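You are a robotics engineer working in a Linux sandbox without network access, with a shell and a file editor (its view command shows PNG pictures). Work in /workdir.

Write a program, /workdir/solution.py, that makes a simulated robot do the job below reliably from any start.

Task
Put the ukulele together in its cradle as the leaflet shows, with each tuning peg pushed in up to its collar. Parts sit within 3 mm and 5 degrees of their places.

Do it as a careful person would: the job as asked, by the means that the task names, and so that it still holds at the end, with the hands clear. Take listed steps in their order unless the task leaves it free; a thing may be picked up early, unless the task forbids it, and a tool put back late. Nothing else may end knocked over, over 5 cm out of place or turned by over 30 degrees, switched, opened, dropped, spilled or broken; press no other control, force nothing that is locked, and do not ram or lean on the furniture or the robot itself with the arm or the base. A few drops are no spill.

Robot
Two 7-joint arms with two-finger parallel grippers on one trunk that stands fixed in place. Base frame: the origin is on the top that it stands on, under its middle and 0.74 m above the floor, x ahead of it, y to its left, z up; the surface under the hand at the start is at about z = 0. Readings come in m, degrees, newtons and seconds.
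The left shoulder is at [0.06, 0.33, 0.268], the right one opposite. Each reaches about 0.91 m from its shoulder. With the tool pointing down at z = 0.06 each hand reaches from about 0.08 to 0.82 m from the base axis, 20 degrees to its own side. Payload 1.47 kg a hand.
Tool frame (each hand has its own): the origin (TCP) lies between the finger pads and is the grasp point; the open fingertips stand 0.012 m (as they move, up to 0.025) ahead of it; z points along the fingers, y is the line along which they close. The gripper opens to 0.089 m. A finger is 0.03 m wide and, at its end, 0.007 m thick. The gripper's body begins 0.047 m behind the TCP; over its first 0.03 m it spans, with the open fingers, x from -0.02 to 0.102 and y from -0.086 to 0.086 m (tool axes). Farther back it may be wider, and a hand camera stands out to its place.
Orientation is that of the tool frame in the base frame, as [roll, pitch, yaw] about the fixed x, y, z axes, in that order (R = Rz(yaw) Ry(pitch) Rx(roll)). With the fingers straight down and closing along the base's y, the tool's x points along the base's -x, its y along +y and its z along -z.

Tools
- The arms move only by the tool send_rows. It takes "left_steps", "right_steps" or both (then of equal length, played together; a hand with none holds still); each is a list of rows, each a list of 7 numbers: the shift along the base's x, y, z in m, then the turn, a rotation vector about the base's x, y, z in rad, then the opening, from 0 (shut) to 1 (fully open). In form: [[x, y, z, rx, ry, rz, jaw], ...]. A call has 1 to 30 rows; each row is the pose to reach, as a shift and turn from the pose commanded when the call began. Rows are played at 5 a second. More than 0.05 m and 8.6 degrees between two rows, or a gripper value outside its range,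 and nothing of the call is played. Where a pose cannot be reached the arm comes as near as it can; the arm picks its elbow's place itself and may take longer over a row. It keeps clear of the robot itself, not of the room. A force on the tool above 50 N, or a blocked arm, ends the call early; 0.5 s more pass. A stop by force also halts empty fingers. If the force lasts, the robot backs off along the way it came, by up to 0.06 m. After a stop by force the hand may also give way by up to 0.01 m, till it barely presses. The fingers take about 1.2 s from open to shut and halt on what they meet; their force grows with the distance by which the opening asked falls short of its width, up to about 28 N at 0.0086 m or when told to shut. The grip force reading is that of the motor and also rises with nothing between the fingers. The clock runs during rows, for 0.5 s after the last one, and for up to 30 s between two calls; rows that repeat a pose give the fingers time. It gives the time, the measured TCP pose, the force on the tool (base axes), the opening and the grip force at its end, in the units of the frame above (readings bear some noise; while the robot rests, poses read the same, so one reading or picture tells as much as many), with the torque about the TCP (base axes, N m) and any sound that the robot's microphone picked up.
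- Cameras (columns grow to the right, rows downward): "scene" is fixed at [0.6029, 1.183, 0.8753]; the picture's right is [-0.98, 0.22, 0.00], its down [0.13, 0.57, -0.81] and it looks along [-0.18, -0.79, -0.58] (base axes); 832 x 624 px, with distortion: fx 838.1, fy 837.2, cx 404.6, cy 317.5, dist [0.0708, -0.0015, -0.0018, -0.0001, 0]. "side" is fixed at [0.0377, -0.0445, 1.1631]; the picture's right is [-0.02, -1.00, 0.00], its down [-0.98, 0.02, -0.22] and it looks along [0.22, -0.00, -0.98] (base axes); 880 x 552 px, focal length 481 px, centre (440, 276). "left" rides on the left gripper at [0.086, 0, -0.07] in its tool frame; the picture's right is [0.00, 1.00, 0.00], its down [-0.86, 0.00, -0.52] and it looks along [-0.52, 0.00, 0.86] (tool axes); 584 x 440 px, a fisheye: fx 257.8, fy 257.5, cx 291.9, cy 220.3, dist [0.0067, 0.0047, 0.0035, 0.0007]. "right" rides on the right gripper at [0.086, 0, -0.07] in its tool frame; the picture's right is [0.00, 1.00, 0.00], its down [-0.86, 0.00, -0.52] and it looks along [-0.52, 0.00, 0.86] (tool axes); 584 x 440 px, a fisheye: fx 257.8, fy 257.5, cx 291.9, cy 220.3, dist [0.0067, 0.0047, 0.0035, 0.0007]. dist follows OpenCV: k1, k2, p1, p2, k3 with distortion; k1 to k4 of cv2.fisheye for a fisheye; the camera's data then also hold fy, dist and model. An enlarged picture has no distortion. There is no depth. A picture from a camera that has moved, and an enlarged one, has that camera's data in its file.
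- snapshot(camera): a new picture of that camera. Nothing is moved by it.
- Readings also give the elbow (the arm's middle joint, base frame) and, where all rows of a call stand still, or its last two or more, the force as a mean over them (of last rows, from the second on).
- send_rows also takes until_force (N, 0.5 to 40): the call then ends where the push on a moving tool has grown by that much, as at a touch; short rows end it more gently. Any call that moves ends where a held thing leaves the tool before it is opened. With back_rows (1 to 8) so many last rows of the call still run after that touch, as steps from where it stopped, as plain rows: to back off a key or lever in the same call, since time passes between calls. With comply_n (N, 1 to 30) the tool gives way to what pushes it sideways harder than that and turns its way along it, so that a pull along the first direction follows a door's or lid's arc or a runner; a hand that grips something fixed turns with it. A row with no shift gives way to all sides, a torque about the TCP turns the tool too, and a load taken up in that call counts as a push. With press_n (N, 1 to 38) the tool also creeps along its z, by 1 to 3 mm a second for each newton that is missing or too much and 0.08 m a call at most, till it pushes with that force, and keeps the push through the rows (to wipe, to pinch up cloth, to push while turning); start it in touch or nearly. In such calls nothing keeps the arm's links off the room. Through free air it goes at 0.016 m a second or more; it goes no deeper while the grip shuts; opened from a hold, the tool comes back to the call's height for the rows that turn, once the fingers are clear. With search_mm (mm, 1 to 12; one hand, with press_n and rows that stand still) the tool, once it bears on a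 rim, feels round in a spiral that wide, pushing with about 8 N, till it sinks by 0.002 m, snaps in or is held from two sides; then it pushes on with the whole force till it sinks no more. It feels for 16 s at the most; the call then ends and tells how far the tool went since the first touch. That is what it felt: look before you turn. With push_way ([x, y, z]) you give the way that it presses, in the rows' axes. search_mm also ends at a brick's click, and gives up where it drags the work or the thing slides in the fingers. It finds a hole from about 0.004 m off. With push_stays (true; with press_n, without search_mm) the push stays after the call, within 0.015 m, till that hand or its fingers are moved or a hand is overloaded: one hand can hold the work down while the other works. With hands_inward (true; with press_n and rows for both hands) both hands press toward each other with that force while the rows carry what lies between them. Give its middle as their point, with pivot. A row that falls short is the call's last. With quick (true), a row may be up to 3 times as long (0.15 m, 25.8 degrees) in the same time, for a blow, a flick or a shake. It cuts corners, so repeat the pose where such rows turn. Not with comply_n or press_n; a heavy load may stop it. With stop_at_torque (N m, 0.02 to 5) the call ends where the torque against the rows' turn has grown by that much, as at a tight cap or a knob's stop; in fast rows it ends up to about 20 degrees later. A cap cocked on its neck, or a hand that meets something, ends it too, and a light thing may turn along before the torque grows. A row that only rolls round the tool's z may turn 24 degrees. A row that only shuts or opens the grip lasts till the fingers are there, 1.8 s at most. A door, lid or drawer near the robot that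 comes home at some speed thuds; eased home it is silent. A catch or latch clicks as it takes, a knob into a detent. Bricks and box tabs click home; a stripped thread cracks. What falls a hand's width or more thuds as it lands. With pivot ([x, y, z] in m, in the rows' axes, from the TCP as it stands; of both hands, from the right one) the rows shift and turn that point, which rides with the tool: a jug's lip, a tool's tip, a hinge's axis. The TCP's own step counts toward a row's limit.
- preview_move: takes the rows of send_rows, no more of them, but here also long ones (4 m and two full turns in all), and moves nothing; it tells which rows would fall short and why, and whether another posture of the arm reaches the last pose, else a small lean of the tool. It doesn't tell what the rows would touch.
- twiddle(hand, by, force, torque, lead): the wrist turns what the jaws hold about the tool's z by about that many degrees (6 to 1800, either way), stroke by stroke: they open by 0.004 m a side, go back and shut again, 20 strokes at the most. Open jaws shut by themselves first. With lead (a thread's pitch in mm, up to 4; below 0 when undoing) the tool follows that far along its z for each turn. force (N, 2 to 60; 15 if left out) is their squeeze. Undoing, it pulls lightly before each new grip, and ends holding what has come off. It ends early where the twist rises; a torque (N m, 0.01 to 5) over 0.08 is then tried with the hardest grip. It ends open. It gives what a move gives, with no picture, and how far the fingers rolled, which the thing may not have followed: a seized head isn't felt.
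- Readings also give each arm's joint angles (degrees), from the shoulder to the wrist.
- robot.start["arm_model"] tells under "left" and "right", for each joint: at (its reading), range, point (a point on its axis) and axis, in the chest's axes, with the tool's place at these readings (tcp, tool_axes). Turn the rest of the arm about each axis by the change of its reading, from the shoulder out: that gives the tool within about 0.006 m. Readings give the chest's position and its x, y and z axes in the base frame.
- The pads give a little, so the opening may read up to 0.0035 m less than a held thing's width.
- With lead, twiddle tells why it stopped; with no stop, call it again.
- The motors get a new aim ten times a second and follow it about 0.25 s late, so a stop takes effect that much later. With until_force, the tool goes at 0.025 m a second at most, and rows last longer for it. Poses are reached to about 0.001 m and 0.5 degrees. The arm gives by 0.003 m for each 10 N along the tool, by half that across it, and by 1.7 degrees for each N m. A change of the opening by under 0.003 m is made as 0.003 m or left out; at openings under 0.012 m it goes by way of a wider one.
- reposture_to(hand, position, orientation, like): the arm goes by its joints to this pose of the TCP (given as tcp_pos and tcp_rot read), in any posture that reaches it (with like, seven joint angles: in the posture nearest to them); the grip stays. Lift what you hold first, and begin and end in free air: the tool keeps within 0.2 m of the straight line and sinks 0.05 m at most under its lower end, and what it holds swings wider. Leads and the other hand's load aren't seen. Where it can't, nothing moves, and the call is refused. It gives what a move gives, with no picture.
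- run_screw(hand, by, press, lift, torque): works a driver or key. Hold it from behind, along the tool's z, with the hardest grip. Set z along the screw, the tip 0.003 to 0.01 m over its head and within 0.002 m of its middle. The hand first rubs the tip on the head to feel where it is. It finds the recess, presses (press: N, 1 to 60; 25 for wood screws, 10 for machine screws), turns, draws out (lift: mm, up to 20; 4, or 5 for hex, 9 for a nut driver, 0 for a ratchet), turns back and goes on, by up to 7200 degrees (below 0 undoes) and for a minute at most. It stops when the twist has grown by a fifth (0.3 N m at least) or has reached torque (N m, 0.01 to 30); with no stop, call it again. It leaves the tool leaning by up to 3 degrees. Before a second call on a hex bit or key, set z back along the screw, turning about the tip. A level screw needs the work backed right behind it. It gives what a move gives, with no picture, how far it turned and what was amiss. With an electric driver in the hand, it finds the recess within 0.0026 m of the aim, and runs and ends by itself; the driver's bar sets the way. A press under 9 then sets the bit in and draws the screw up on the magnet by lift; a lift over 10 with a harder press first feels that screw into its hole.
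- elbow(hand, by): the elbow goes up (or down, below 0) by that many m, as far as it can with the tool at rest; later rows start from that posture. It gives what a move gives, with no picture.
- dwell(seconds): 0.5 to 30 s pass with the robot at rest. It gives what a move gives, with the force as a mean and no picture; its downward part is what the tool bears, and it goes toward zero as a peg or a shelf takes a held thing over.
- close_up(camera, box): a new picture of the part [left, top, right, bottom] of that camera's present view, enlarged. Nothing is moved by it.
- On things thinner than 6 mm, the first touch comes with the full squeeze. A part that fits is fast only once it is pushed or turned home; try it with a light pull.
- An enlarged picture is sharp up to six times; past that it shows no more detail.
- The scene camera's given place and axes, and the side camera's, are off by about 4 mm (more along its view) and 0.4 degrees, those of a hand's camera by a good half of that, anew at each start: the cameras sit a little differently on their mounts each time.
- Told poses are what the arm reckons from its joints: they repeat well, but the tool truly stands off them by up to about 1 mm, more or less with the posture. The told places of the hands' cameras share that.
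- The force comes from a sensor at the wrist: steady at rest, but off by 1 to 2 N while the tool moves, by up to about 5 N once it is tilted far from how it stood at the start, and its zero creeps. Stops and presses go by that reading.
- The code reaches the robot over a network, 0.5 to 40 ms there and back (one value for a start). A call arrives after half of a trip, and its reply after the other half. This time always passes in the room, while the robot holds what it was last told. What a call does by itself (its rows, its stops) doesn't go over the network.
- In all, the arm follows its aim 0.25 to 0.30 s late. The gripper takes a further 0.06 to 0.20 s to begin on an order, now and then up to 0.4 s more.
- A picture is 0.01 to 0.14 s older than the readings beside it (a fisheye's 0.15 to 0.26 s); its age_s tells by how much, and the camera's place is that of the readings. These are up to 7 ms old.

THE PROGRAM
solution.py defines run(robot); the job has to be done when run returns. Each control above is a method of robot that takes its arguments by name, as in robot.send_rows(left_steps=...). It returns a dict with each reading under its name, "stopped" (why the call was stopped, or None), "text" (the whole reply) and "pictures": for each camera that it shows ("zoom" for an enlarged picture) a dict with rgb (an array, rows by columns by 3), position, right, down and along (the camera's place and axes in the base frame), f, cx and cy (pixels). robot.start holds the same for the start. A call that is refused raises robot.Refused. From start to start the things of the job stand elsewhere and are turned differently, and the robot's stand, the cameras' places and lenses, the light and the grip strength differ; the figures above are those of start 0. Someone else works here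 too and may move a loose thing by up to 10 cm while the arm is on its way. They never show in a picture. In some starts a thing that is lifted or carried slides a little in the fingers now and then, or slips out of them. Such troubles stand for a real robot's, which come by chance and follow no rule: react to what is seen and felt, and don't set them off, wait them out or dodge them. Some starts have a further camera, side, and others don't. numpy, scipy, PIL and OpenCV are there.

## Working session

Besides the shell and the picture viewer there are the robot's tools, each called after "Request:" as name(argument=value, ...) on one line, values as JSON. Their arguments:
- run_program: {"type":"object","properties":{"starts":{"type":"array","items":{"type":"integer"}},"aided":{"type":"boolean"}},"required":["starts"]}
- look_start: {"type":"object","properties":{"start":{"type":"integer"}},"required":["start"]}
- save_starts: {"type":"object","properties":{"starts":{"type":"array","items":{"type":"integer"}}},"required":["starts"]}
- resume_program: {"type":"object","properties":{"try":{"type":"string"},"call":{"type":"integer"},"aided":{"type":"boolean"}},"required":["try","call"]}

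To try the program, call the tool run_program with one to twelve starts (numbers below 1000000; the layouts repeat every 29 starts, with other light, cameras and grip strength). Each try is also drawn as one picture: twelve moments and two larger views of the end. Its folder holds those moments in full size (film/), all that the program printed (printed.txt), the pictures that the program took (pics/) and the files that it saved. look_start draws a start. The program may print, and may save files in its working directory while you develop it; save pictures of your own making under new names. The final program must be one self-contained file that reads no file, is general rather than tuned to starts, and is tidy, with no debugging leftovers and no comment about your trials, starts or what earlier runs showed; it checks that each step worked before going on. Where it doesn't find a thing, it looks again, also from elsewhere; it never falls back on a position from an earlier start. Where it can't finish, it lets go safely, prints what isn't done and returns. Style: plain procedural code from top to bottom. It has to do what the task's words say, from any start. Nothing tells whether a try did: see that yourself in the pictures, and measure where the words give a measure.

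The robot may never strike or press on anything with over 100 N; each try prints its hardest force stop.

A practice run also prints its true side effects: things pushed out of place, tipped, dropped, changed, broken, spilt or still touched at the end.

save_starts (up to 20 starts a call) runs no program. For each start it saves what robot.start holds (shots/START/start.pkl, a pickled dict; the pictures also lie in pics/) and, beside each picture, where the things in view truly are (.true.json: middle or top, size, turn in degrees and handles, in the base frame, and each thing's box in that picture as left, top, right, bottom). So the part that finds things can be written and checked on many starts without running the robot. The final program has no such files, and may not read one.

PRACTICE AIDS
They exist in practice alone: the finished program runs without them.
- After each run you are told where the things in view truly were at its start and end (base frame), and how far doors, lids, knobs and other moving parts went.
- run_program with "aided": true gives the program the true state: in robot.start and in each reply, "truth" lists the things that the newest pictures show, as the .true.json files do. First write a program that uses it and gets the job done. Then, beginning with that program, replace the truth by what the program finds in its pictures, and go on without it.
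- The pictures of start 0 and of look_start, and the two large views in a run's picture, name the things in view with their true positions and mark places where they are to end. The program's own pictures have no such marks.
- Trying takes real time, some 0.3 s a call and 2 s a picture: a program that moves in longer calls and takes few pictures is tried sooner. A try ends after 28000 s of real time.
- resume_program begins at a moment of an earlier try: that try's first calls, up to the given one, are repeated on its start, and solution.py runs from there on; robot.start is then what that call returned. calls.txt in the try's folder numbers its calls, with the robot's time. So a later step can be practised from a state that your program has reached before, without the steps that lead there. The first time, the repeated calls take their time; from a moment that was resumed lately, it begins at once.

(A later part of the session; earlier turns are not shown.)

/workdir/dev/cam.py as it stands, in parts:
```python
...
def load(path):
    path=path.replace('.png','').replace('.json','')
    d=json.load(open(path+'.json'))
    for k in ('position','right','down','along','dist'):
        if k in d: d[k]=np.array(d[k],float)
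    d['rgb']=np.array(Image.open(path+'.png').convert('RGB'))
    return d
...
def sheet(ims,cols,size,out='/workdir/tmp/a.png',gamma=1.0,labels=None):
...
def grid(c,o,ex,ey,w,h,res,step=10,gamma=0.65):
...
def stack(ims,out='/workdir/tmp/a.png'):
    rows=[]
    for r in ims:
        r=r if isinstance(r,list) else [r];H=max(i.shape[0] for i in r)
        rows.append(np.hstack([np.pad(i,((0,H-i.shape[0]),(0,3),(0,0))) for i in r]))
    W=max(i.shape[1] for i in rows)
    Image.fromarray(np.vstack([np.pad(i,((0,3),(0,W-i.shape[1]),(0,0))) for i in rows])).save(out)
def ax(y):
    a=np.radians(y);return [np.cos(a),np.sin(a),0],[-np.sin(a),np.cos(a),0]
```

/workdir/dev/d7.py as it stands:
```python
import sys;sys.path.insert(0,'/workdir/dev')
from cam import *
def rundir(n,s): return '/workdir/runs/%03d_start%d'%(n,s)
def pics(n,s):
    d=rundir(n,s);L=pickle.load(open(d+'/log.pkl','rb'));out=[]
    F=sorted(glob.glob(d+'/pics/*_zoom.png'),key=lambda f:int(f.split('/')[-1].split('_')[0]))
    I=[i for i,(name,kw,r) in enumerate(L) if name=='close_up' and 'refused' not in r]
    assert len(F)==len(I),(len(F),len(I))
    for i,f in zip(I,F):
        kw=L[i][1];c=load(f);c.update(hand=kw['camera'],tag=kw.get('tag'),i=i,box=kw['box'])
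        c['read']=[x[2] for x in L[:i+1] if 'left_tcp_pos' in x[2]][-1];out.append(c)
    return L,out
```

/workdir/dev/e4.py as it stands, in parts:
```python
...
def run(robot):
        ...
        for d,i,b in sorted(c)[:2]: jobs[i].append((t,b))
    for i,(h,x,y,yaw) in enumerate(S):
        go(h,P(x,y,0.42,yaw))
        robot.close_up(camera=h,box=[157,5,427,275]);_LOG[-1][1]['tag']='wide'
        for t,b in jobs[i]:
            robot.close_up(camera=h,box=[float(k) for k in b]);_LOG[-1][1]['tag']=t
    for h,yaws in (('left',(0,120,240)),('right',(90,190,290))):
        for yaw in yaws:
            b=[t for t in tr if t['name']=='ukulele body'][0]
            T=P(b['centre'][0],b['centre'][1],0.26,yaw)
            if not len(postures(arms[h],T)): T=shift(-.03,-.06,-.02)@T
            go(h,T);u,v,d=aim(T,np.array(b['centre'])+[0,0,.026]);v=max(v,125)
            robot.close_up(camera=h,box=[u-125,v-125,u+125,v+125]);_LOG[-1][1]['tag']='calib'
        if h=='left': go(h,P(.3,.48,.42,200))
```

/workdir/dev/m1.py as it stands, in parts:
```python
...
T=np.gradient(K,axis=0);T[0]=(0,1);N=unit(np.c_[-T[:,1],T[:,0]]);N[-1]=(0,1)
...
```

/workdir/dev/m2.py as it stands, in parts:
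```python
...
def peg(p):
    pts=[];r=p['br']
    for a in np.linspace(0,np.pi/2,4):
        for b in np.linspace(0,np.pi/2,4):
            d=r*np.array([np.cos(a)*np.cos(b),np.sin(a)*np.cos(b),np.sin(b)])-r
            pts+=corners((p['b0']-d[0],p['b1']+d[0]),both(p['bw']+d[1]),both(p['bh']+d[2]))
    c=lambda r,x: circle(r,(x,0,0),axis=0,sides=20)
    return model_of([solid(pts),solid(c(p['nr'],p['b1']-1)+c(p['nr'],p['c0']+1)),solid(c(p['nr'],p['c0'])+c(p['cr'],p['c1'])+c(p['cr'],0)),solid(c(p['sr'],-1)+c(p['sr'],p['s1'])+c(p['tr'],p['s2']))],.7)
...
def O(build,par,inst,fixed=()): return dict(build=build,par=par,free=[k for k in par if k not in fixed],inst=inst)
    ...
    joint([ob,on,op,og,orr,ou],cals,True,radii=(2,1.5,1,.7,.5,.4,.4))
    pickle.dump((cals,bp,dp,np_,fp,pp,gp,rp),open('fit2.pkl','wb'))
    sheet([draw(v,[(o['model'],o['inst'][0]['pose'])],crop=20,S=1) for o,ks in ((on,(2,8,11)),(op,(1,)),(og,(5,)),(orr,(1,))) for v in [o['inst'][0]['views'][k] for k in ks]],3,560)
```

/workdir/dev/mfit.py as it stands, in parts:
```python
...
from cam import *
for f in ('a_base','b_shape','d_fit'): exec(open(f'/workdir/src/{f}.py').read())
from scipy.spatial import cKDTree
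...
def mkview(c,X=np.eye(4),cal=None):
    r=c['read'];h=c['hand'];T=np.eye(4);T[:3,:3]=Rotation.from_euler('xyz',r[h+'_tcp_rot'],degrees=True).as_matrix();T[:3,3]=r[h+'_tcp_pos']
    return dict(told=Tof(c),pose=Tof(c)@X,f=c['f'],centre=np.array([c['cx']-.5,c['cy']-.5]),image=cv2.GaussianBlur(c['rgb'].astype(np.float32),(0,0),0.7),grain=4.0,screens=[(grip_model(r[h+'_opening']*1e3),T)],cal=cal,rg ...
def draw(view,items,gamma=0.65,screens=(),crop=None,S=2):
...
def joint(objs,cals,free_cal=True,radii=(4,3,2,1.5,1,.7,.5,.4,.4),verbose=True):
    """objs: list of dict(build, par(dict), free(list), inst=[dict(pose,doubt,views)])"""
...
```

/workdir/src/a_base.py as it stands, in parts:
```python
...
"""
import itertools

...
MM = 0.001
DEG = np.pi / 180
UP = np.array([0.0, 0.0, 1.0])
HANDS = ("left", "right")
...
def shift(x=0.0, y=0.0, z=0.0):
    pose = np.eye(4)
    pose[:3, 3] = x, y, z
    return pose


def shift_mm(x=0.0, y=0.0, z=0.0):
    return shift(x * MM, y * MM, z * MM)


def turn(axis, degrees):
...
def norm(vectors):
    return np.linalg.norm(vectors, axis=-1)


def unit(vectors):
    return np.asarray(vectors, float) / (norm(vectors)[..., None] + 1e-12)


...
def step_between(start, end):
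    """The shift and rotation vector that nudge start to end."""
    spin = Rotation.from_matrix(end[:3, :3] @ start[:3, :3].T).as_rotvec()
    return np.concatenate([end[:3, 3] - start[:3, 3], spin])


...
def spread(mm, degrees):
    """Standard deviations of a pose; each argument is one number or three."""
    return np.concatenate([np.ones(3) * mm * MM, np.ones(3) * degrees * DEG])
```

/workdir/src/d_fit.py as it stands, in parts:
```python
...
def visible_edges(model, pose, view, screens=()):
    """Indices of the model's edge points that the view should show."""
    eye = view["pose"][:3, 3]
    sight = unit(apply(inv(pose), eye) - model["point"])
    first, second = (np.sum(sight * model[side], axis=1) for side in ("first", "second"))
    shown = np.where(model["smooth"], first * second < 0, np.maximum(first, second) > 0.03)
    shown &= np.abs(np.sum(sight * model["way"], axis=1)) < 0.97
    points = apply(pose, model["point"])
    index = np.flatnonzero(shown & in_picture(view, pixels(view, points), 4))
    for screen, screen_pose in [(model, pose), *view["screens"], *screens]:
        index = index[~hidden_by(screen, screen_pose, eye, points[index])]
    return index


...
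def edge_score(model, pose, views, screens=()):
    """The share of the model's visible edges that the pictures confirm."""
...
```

View /workdir/tmp/a.png

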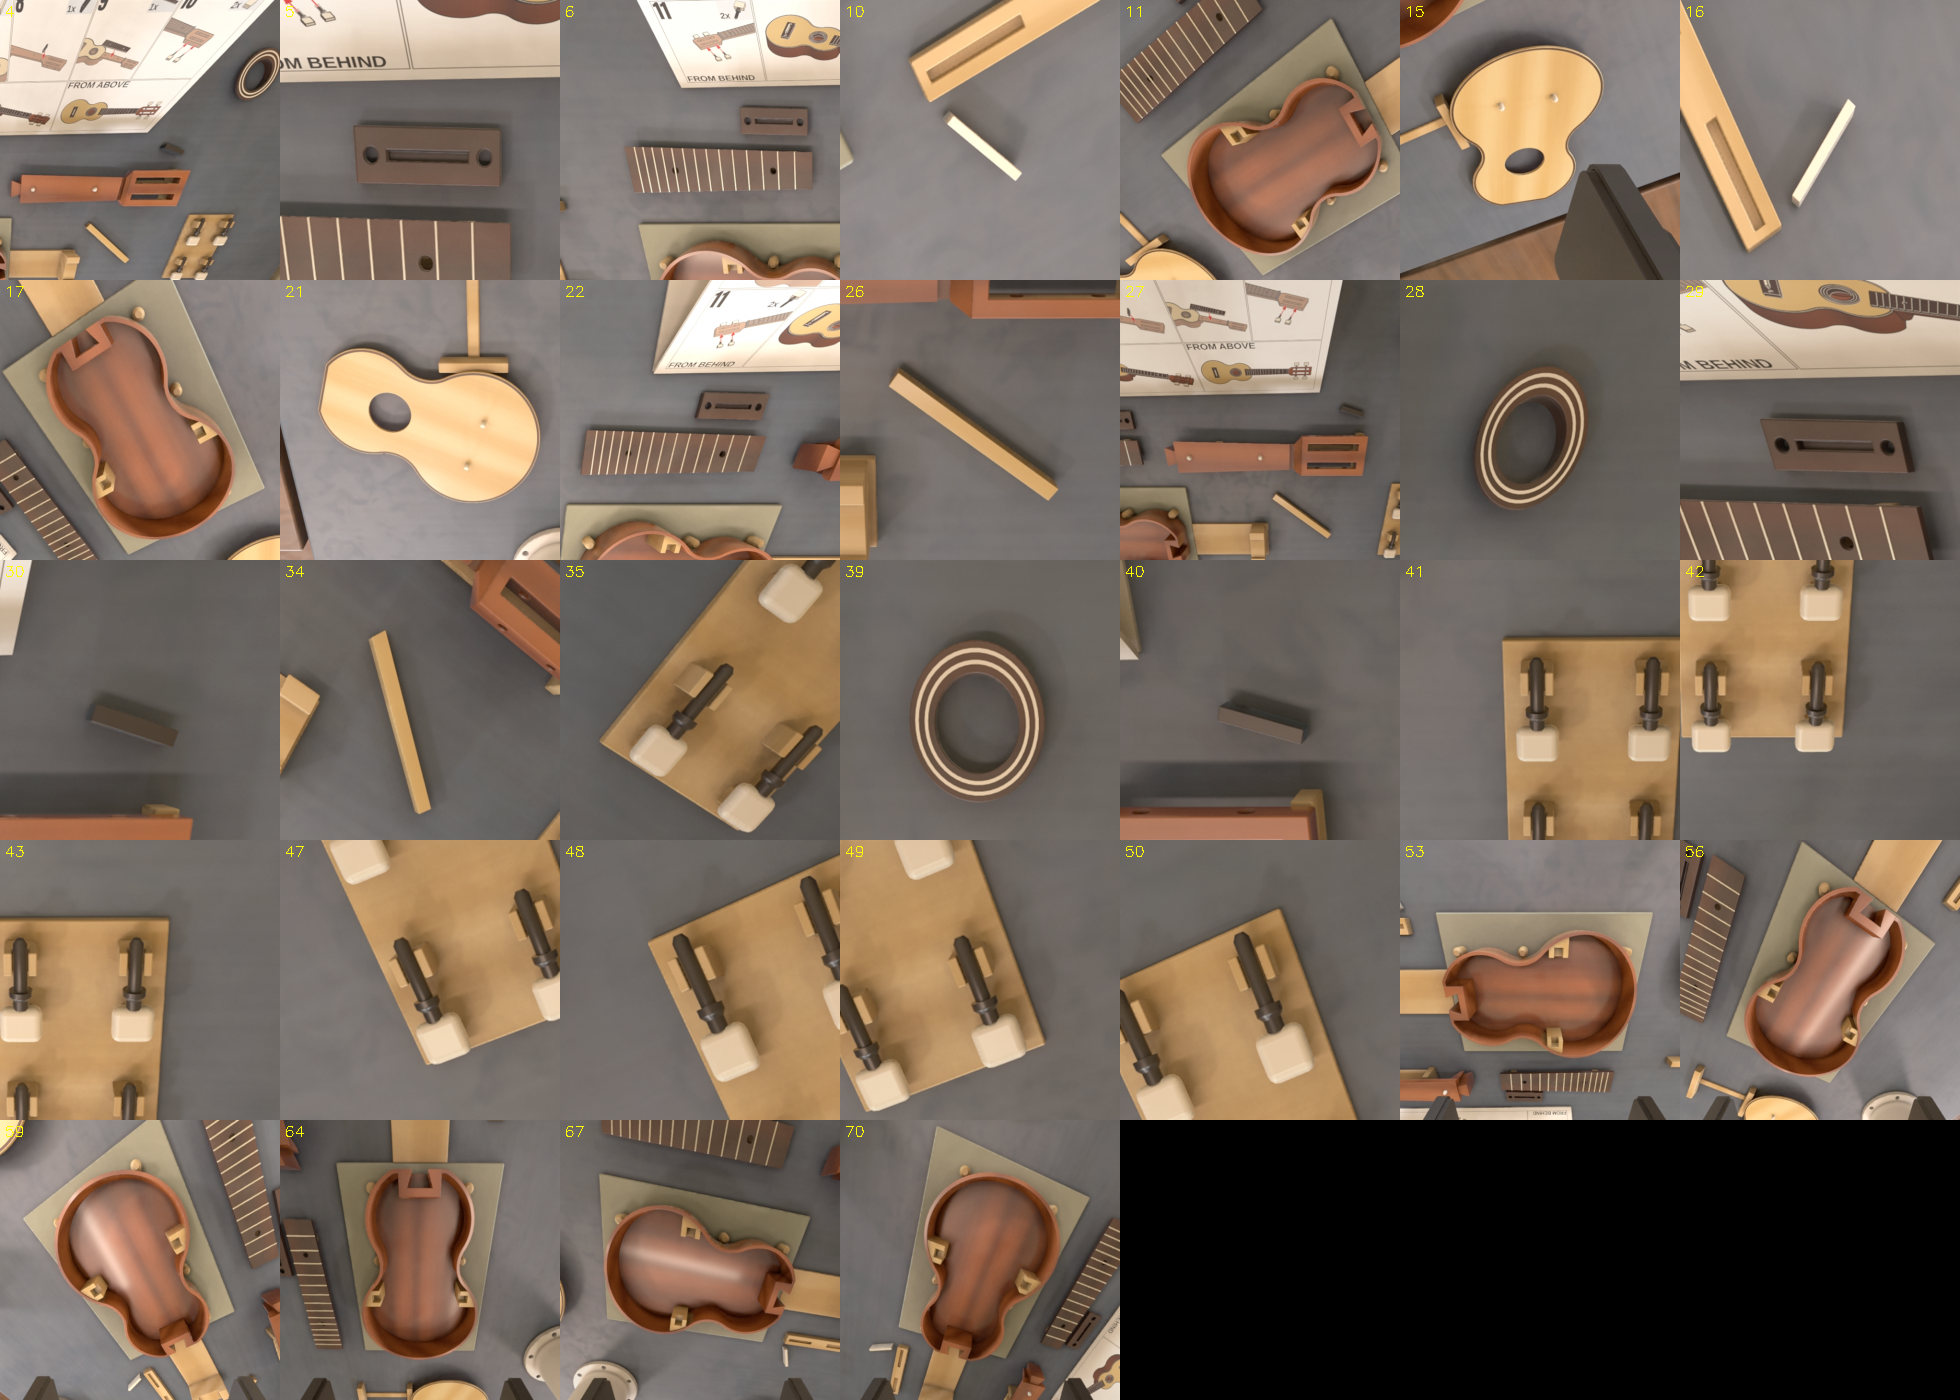

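```bash
cd /workdir && mkdir -p dev/old && cp src/*.py dev/old/ && sed -i "s#/workdir/src/{f}#/workdir/dev/old/{f}#" dev/mfit.py && 
sed -i 's/^import itertools$/import itertools\nfrom types import SimpleNamespace as Record/' src/a_base.py &&
cat > src/b_shape.py <<'E'
# ---------------------------------------------------------------- shapes

def solid(points, drawn=True):
    """A convex piece: its edges (ends and face normals), its face planes and points on its skin."""
    points = np.array(points, float) * MM
    hull = ConvexHull(points)
    edges, skin = [], [points]
    for face, neighbours in enumerate(hull.neighbors):
        triangle = points[hull.simplices[face]]
        count = int(np.ptp(triangle, axis=0).max() / (2 * MM)) + 1
        i, j = np.triu_indices(count + 1)
        skin.append(np.c_[i, j - i, count - j] @ triangle / count)
        for corner, other in enumerate(neighbours):
            first, second = hull.equations[[face, other], :3]
            if drawn and other > face and first @ second < 0.9995:
                edges.append([*np.delete(triangle, corner, axis=0), first, second, 0])
    return Record(edges=edges, solids=[np.unique(hull.equations.round(7), axis=0)], skin=skin)


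def line(points, normal=UP, closed=True, light=0):
    """Edges in a face, as of a marking or a hole; light is 1 if their left side is the lighter, -1 if the right."""
    points = np.array(points, float) * MM
    pairs = list(zip(points, np.roll(points, -1, axis=0)))[:None if closed else -1]
    return Record(edges=[[a, b, normal, normal, light] for a, b in pairs], solids=[], skin=[points])


def corners(xs, ys, zs):
    return list(itertools.product(xs, ys, zs))


def block(xs, ys, zs, drawn=True):
    return solid(corners(xs, ys, zs), drawn)


def both(half, middle=0.0):
    return middle - half, middle + half


def at_height(points, z):
    return [(x, y, z) for x, y in points]


def rectangle(xs, ys, z):
    return at_height([(xs[0], ys[0]), (xs[1], ys[0]), (xs[1], ys[1]), (xs[0], ys[1])], z)


def circle(radius, centre, axis=2, sides=24):
    angles = np.arange(sides) * 2 * np.pi / sides
    flat = np.c_[radius * np.cos(angles), radius * np.sin(angles), np.zeros(sides)]
    return list(np.roll(flat, axis + 1, axis=1) + centre)


def turned(profile, centre=(0, 0, 0), axis=2, sides=20, drawn=True):
    """A convex piece as from a lathe; the profile lists (radius, place along the axis)."""
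    rims = [circle(radius, centre + along * np.eye(3)[axis], axis, sides) for radius, along in profile]
    return solid(np.vstack(rims), drawn)


def thinned(points, spacing):
    return points[np.unique(np.round(points / spacing).astype(int), axis=0, return_index=True)[1]]


def model_of(pieces, spacing=1.0):
    """Join pieces into a model: points along all edges, the solids that hide them, and a skin of points."""
    samples = []
    for a, b, first, second, light in (edge for piece in pieces for edge in piece.edges):
        count = max(1, int(norm(b - a) / (spacing * MM)))
        traits = [unit(b - a), first, second, light * np.cross(first, unit(b - a))]
        samples += [[a + share * (b - a), *traits] for share in (np.arange(count) + 0.5) / count]
    point, way, first, second, lighter = np.array(samples, float).reshape(-1, 5, 3).transpose(1, 0, 2)
    bend = np.sum(first * second, axis=1)
    skin = np.vstack([points for piece in pieces for points in piece.skin])
    return Record(point=point, way=way, first=first, second=second, lighter=lighter,
                  smooth=(bend > 0.8) & (bend < 0.9999),
                  solids=[planes for piece in pieces for planes in piece.solids],
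                  skin=np.vstack([thinned(skin, 2.5 * MM), thinned(point, 1.5 * MM)]))


E
python3 - <<'E'
import re
s=open('/workdir/src/d_fit.py').read()
s=re.sub(r'(view|model)\["(\w+)"\]',r'\1.\2',s)
s=s.replace('''(np.sum(sight * model[side], axis=1) for side in ("first", "second"))''','''np.sum(sight * model.first, axis=1), np.sum(sight * model.second, axis=1)''')
open('/workdir/src/d_fit.py','w').write(s)
E
cd dev && cat > m3.py <<'E'
from m2 import *
from d7 import pics
cals0,bp,dp,np_,fp,pp,gp,rp=pickle.load(open('fit2.pkl','rb'))
out={}
for s in (29,30,35,37,38,39,41,43,45,47,49,54):
    L,P=pics(7,s);tr=L[0][2]['truth'];b=[t for t in tr if t['name']=='ukulele body'][0]
    for h in HANDS:
        cals={(s,h):np.eye(4)}
        inst=dict(pose=shift(*b['centre'][:2],.06)@turn('z',-90),doubt=spread([3,3,1],[.1,.1,1]),views=[mkview(c,cal=(s,h)) for c in P if c['hand']==h and c['tag']=='calib'])
        o=O(body,bp,[inst],list(bp));joint([o],cals,True,radii=(5,3,2,1,.6,.4),verbose=False)
        x=step_between(np.eye(4),cals[s,h]);T=inst['pose']
        print(s,h,(x[:3]/MM).round(2),(x[3:]/DEG).round(2),'body',((T[:3,3]-[*b['centre'][:2],.06])/MM).round(2),(Rotation.from_matrix(T[:3,:3]).as_euler('xyz',degrees=True)+[0,0,90]).round(2),[float(round(edge_score(o['model'],T,[v]),2)) for v in inst['views']])
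        out[s,h]=cals[s,h]
pickle.dump(out,open('cal7.pkl','wb'))
E
time python3 m3.py
```

```text
29 left [ 0.44  1.3  -0.47] [ 0.1  -0.08 -0.02] body [-0.46 -0.48 -0.25] [-0.06 -0.05 -0.17] [0.85, 0.86, 0.86]
29 right [ 0.18 -1.    0.53] [ 0.02 -0.02  0.02] body [0.13 1.07 0.11] [-0.05  0.01  0.21] [0.83, 0.25, 0.44]
30 left [-1.37  0.73  2.23] [0.1  0.08 0.06] body [0.71 0.14 0.17] [-0.18 -0.04  0.07] [0.34, 0.43, 0.43]
30 right [-1.    1.55 -0.49] [-0.04  0.01 -0.08] body [ 0.86 -0.33 -0.02] [ 0.01 -0.12  0.11] [0.81, 0.83, 0.83]
35 left [ 0.77 -0.35  0.85] [-0.09  0.16 -0.01] body [-0.13 -0.16  0.13] [-0.07 -0.03 -0.15] [0.83, 0.85, 0.83]
35 right [-1.98 -1.89  3.63] [ 0.01 -0.2  -0.05] body [-0.27 -0.31  0.24] [-0.02 -0.03 -0.15] [0.81, 0.79, 0.83]
37 left [-0.54  1.67 -2.86] [0.05 0.11 0.14] body [ 0.48 -0.57 -0.26] [-0.01 -0.06  0.08] [0.84, 0.85, 0.85]
37 right [ 0.6  -0.12 -0.34] [0.08 0.17 0.09] body [ 0.68 -0.58 -0.01] [ 0.09 -0.05 -0.05] [0.47, 0.43, 0.45]
38 left [1.56 0.4  0.79] [-0.13 -0.27 -0.21] body [ 0.23 -0.04  0.01] [0.21 0.14 0.08] [0.48, 0.44, 0.4]
38 right [ 0.93  0.92 -2.52] [-0.    0.04 -0.21] body [-0.34 -0.73  0.01] [ 0.   -0.08 -0.1 ] [0.83, 0.84, 0.85]
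39 left [ 0.86  1.97 -1.56] [0.27 0.04 0.07] body [-0.76  0.37 -0.34] [-0.02 -0.06  0.19] [0.85, 0.84, 0.84]
39 right [-3.91 -0.46 -1.91] [-0.06  0.2   0.21] body [ 0.37  0.67 -0.16] [ 0.08 -0.14  0.09] [0.85, 0.88, 0.88]
41 left [-1.79 -1.25  0.64] [ 0.01 -0.11 -0.  ] body [ 0.16 -0.25  0.19] [-0.11  0.    0.05] [0.83, 0.84, 0.84]
41 right [ 0.67 -0.49 -0.02] [ 0.15 -0.05 -0.02] body [-0.27 -0.51  0.02] [-0.04 -0.04  0.09] [0.42, 0.38, 0.42]
43 left [0.96 1.43 2.33] [-0.23 -0.23 -0.19] body [-0.65  0.3   0.12] [ 0.05 -0.05 -0.05] [0.8, 0.82, 0.82]
43 right [ 0.61 -1.61  0.64] [0.02 0.08 0.11] body [-0.6   0.81  0.27] [ 0.01 -0.    0.27] [0.86, 0.86, 0.88]
45 left [-0.79  1.08  3.72] [ 0.25 -0.15 -0.08] body [0.22 1.23 0.3 ] [0.02 0.05 0.08] [0.85, 0.86, 0.85]
45 right [1.63 0.1  3.15] [ 0.18 -0.1  -0.02] body [ 0.43  0.87 -0.16] [ 0.    0.05 -0.13] [0.87, 0.85, 0.88]
47 left [ 1.18  2.43 -1.7 ] [ 0.08  0.03 -0.05] body [-0.29  0.48 -0.25] [-0.04 -0.06 -0.19] [0.8, 0.81, 0.81]
47 right [ 1.15 -1.62  2.97] [ 0.05 -0.13 -0.18] body [0.89 0.7  0.32] [ 0.08 -0.04 -0.22] [0.83, 0.82, 0.86]
49 left [0.48 1.63 1.16] [ 0.08 -0.05 -0.12] body [-1.02 -1.39 -0.04] [-0.04 -0.21 -0.38] [0.83, 0.85, 0.85]
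49 right [ 0.71 -0.03  3.5 ] [-0.02  0.03  0.03] body [-0.75 -0.64  0.3 ] [ 0.02 -0.19  0.22] [0.81, 0.83, 0.85]
54 left [ 0.14 -0.48 -0.7 ] [-0.02 -0.07 -0.07] body [-0.17  0.99 -0.05] [-0.02  0.05 -0.23] [0.83, 0.85, 0.84]
54 right [-1.21  1.63  0.19] [-0.02 -0.09 -0.14] body [ 0.6   0.96 -0.35] [ 0.02 -0.01 -0.01] [0.81, 0.83, 0.83]
real	0m17.898s
user	0m16.824s
sys	0m0.723s
```

```bash
cd /workdir/dev && cat > m4.py <<'E'
from m2 import *
from d7 import pics
cal=pickle.load(open('cal7.pkl','rb'))
ims=[];lab=[]
for s in (29,30,35,37,38,39,41,43,45,47,49,54):
    L,P=pics(7,s)
    for c in P:
        t=c['tag']
        if isinstance(t,dict) and t['name']=='tuning peg' and t['centre'][2]<.019:
            ims.append(c['rgb']);lab.append(f"{s}/{c['i']} t{t['tilt']}")
print(len(ims))
sheet(ims[:24],6,320,gamma=.7,labels=lab)
E
python3 m4.py
```

```text
20
```

View /workdir/tmp/a.png

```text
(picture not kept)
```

```bash
cd /workdir/dev && cat > m4.py <<'E'
from m2 import *
from d7 import pics
cal=pickle.load(open('cal7.pkl','rb'))
def blk(xs,ys,zs): return solid(corners(xs,ys,zs))
def rack(p):
    P=[blk((p['x0'],p['x1']),both(p['w']),(0,p['h']))]
    for x in (-40,40):
        for y in (-28,28):
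            P.append(blk((x+p['b0'],x+p['b1']),(y-p['bw'],y+p['bw']),(2,p['bh'])))
            P.append(blk((x+p['f0'],x+p['f1']),(y-p['fw']+.5,y+p['fw']-.5),(2,p['fm'])))
            for s in (-1,1): P.append(blk((x+p['f0'],x+p['f1']),(y+s*p['fi'],y+s*p['fw']),(2,p['fh'])))
    return model_of(P)
kp=dict(x0=-68,x1=68,w=44,h=4,b0=-22,b1=-12,bw=5,bh=15,f0=9,f1=21,fw=8,fi=4,fm=16,fh=21)
def cradle(p):
    P=[blk((125,p['x1']),both(p['w']),(-60,p['h'])),blk((p['u0'],p['u1']),both(p['uw']-.5),(-56,p['um']))]
    for s in (-1,1):
        P.append(blk((p['u0'],p['u1']),(s*p['ui'],s*p['uw']),(-56,p['uh'])))
    return model_of(P)
D={s:pics(7,s) for s in (35,39,43,45,47,49,54)}
def tr(s,n): return [t for t in D[s][0][0][2]['truth'] if t['name']==n]
def vs(s,f): return [mkview(c,cal[s,c['hand']],cal=(s,c['hand'])) for c in D[s][1] if f(c)]
nm=lambda c:c['tag']['name'] if isinstance(c['tag'],dict) else c['tag']
if __name__=='__main__':
  pm=peg(pp);inst=[]
  for s in (43,45,49):
    b=tr(s,'ukulele body')[0]['centre']
    inst.append(dict(pose=shift(b[0]+.034,b[1]-.54,0),doubt=spread([.7,.7,.2],.2),views=vs(s,lambda c:nm(c)=='tuning peg'),screens=[(pm,shift(*t['centre'])@shift_mm(.8)) for t in tr(s,'tuning peg')]))
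  ok=O(rack,kp,inst);joint([ok],cal,False,radii=(4,2.4,2.4,2,1.5,1,.7,.5,.4))
  rp.update(R=29,fl=-5.4,sr=22.5,b=-12,r0=18.3,r1=21.2,r2=22.8,r3=25.3,r4=26.9)
  orr=O(ring,rp,[dict(pose=shift(*tr(s,'rosette ring')[0]['centre'][:2],.012),doubt=spread([2,2,.2],.05),views=vs(s,lambda c:nm(c)=='rosette ring')) for s in D if tr(s,'rosette ring')[0]['tilt']==0]);joint([orr],cal,False,radii=(3,1,.7,.5,.4))
  ims=[]
  s=43;b=tr(s,'ukulele body')[0]['centre']
  for c in D[s][1]:
    if nm(c)=='wide' and len(ims)<9:
        v=mkview(c,cal[s,c['hand']]);T=v['pose'];c2=dict(c,position=T[:3,3],right=T[:3,0],down=T[:3,1],along=T[:3,2])
        ims.append([grid(c2,[b[0],b[1]-.2,z],*ax(-90),.24,.2,.0005,20) for z in (.008,.055)])
  stack([[cv2.resize(draw(ok['inst'][1]['views'][k],[(ok['model'],ok['inst'][1]['pose'])],screens=ok['inst'][1]['screens'],S=1),(480,480)) for k in (0,3,6)],ims[1]+ims[5]])
E
time python3 m4.py | cut -c1-400
```

```text
rack x0=-69.26(±0.4) x1=70.64(±0.4) w=44.92 h=4.48 b0=-22.92(±0.4) b1=-13.37(±0.4) bw=4.76 bh=15.19 f0=9.11(±0.4) f1=20.73(±0.4) fw=7.87 fi=4.20 fm=16.10 fh=21.75
    [ 3.5316e+02 -3.6030e+02 -1.9000e-01] [-0.03  0.44  0.26] [0.16, 0.71, 0.71, 0.72, 0.55, 0.56, 0.56, 0.52]
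    [ 354.77 -358.66   -0.45] [ 0.01 -0.36 -0.09] [0.47, 0.73, 0.69, 0.71, 0.77, 0.7, 0.76, 0.74]
    [ 304.03 -412.02    0.7 ] [-0.33 -0.06  0.2 ] [0.53, 0.7, 0.7, 0.68, 0.79, 0.83, 0.8, 0.83]
ring R=28.65 fl=-4.07(±0.1) sr=22.28(±1.9) b=-11.81(±2.4) r0=18.19 r1=20.94 r2=22.40 r3=24.93 r4=26.40
    [ 530.15 -354.53   11.8 ] [ 0.   -0.01 -0.  ] [0.87, 0.26]
    [ 567.99 -309.65   11.85] [ 0. -0. -0.] [0.34, 0.93]
    [ 195.58 -286.28   11.89] [-0.   -0.01 -0.  ] [0.88, 0.29]
    [ 280.95 -235.04   11.6 ] [ 0.02 -0.   -0.  ] [0.89, 0.87]
    [ 191.73 -452.17   11.34] [ 0.   -0.01  0.  ] [0.85, 0.21]
    [ 489.   -373.22   11.58] [ 0.01 -0.01  0.  ] [0.7, 0.86]
    [ 534.12 -332.21   11.35] [ 0.   -0.01  0.  ] [0.89, 0.87]
real	0m25.763s
user	0m27.393s
sys	0m1.406s
```

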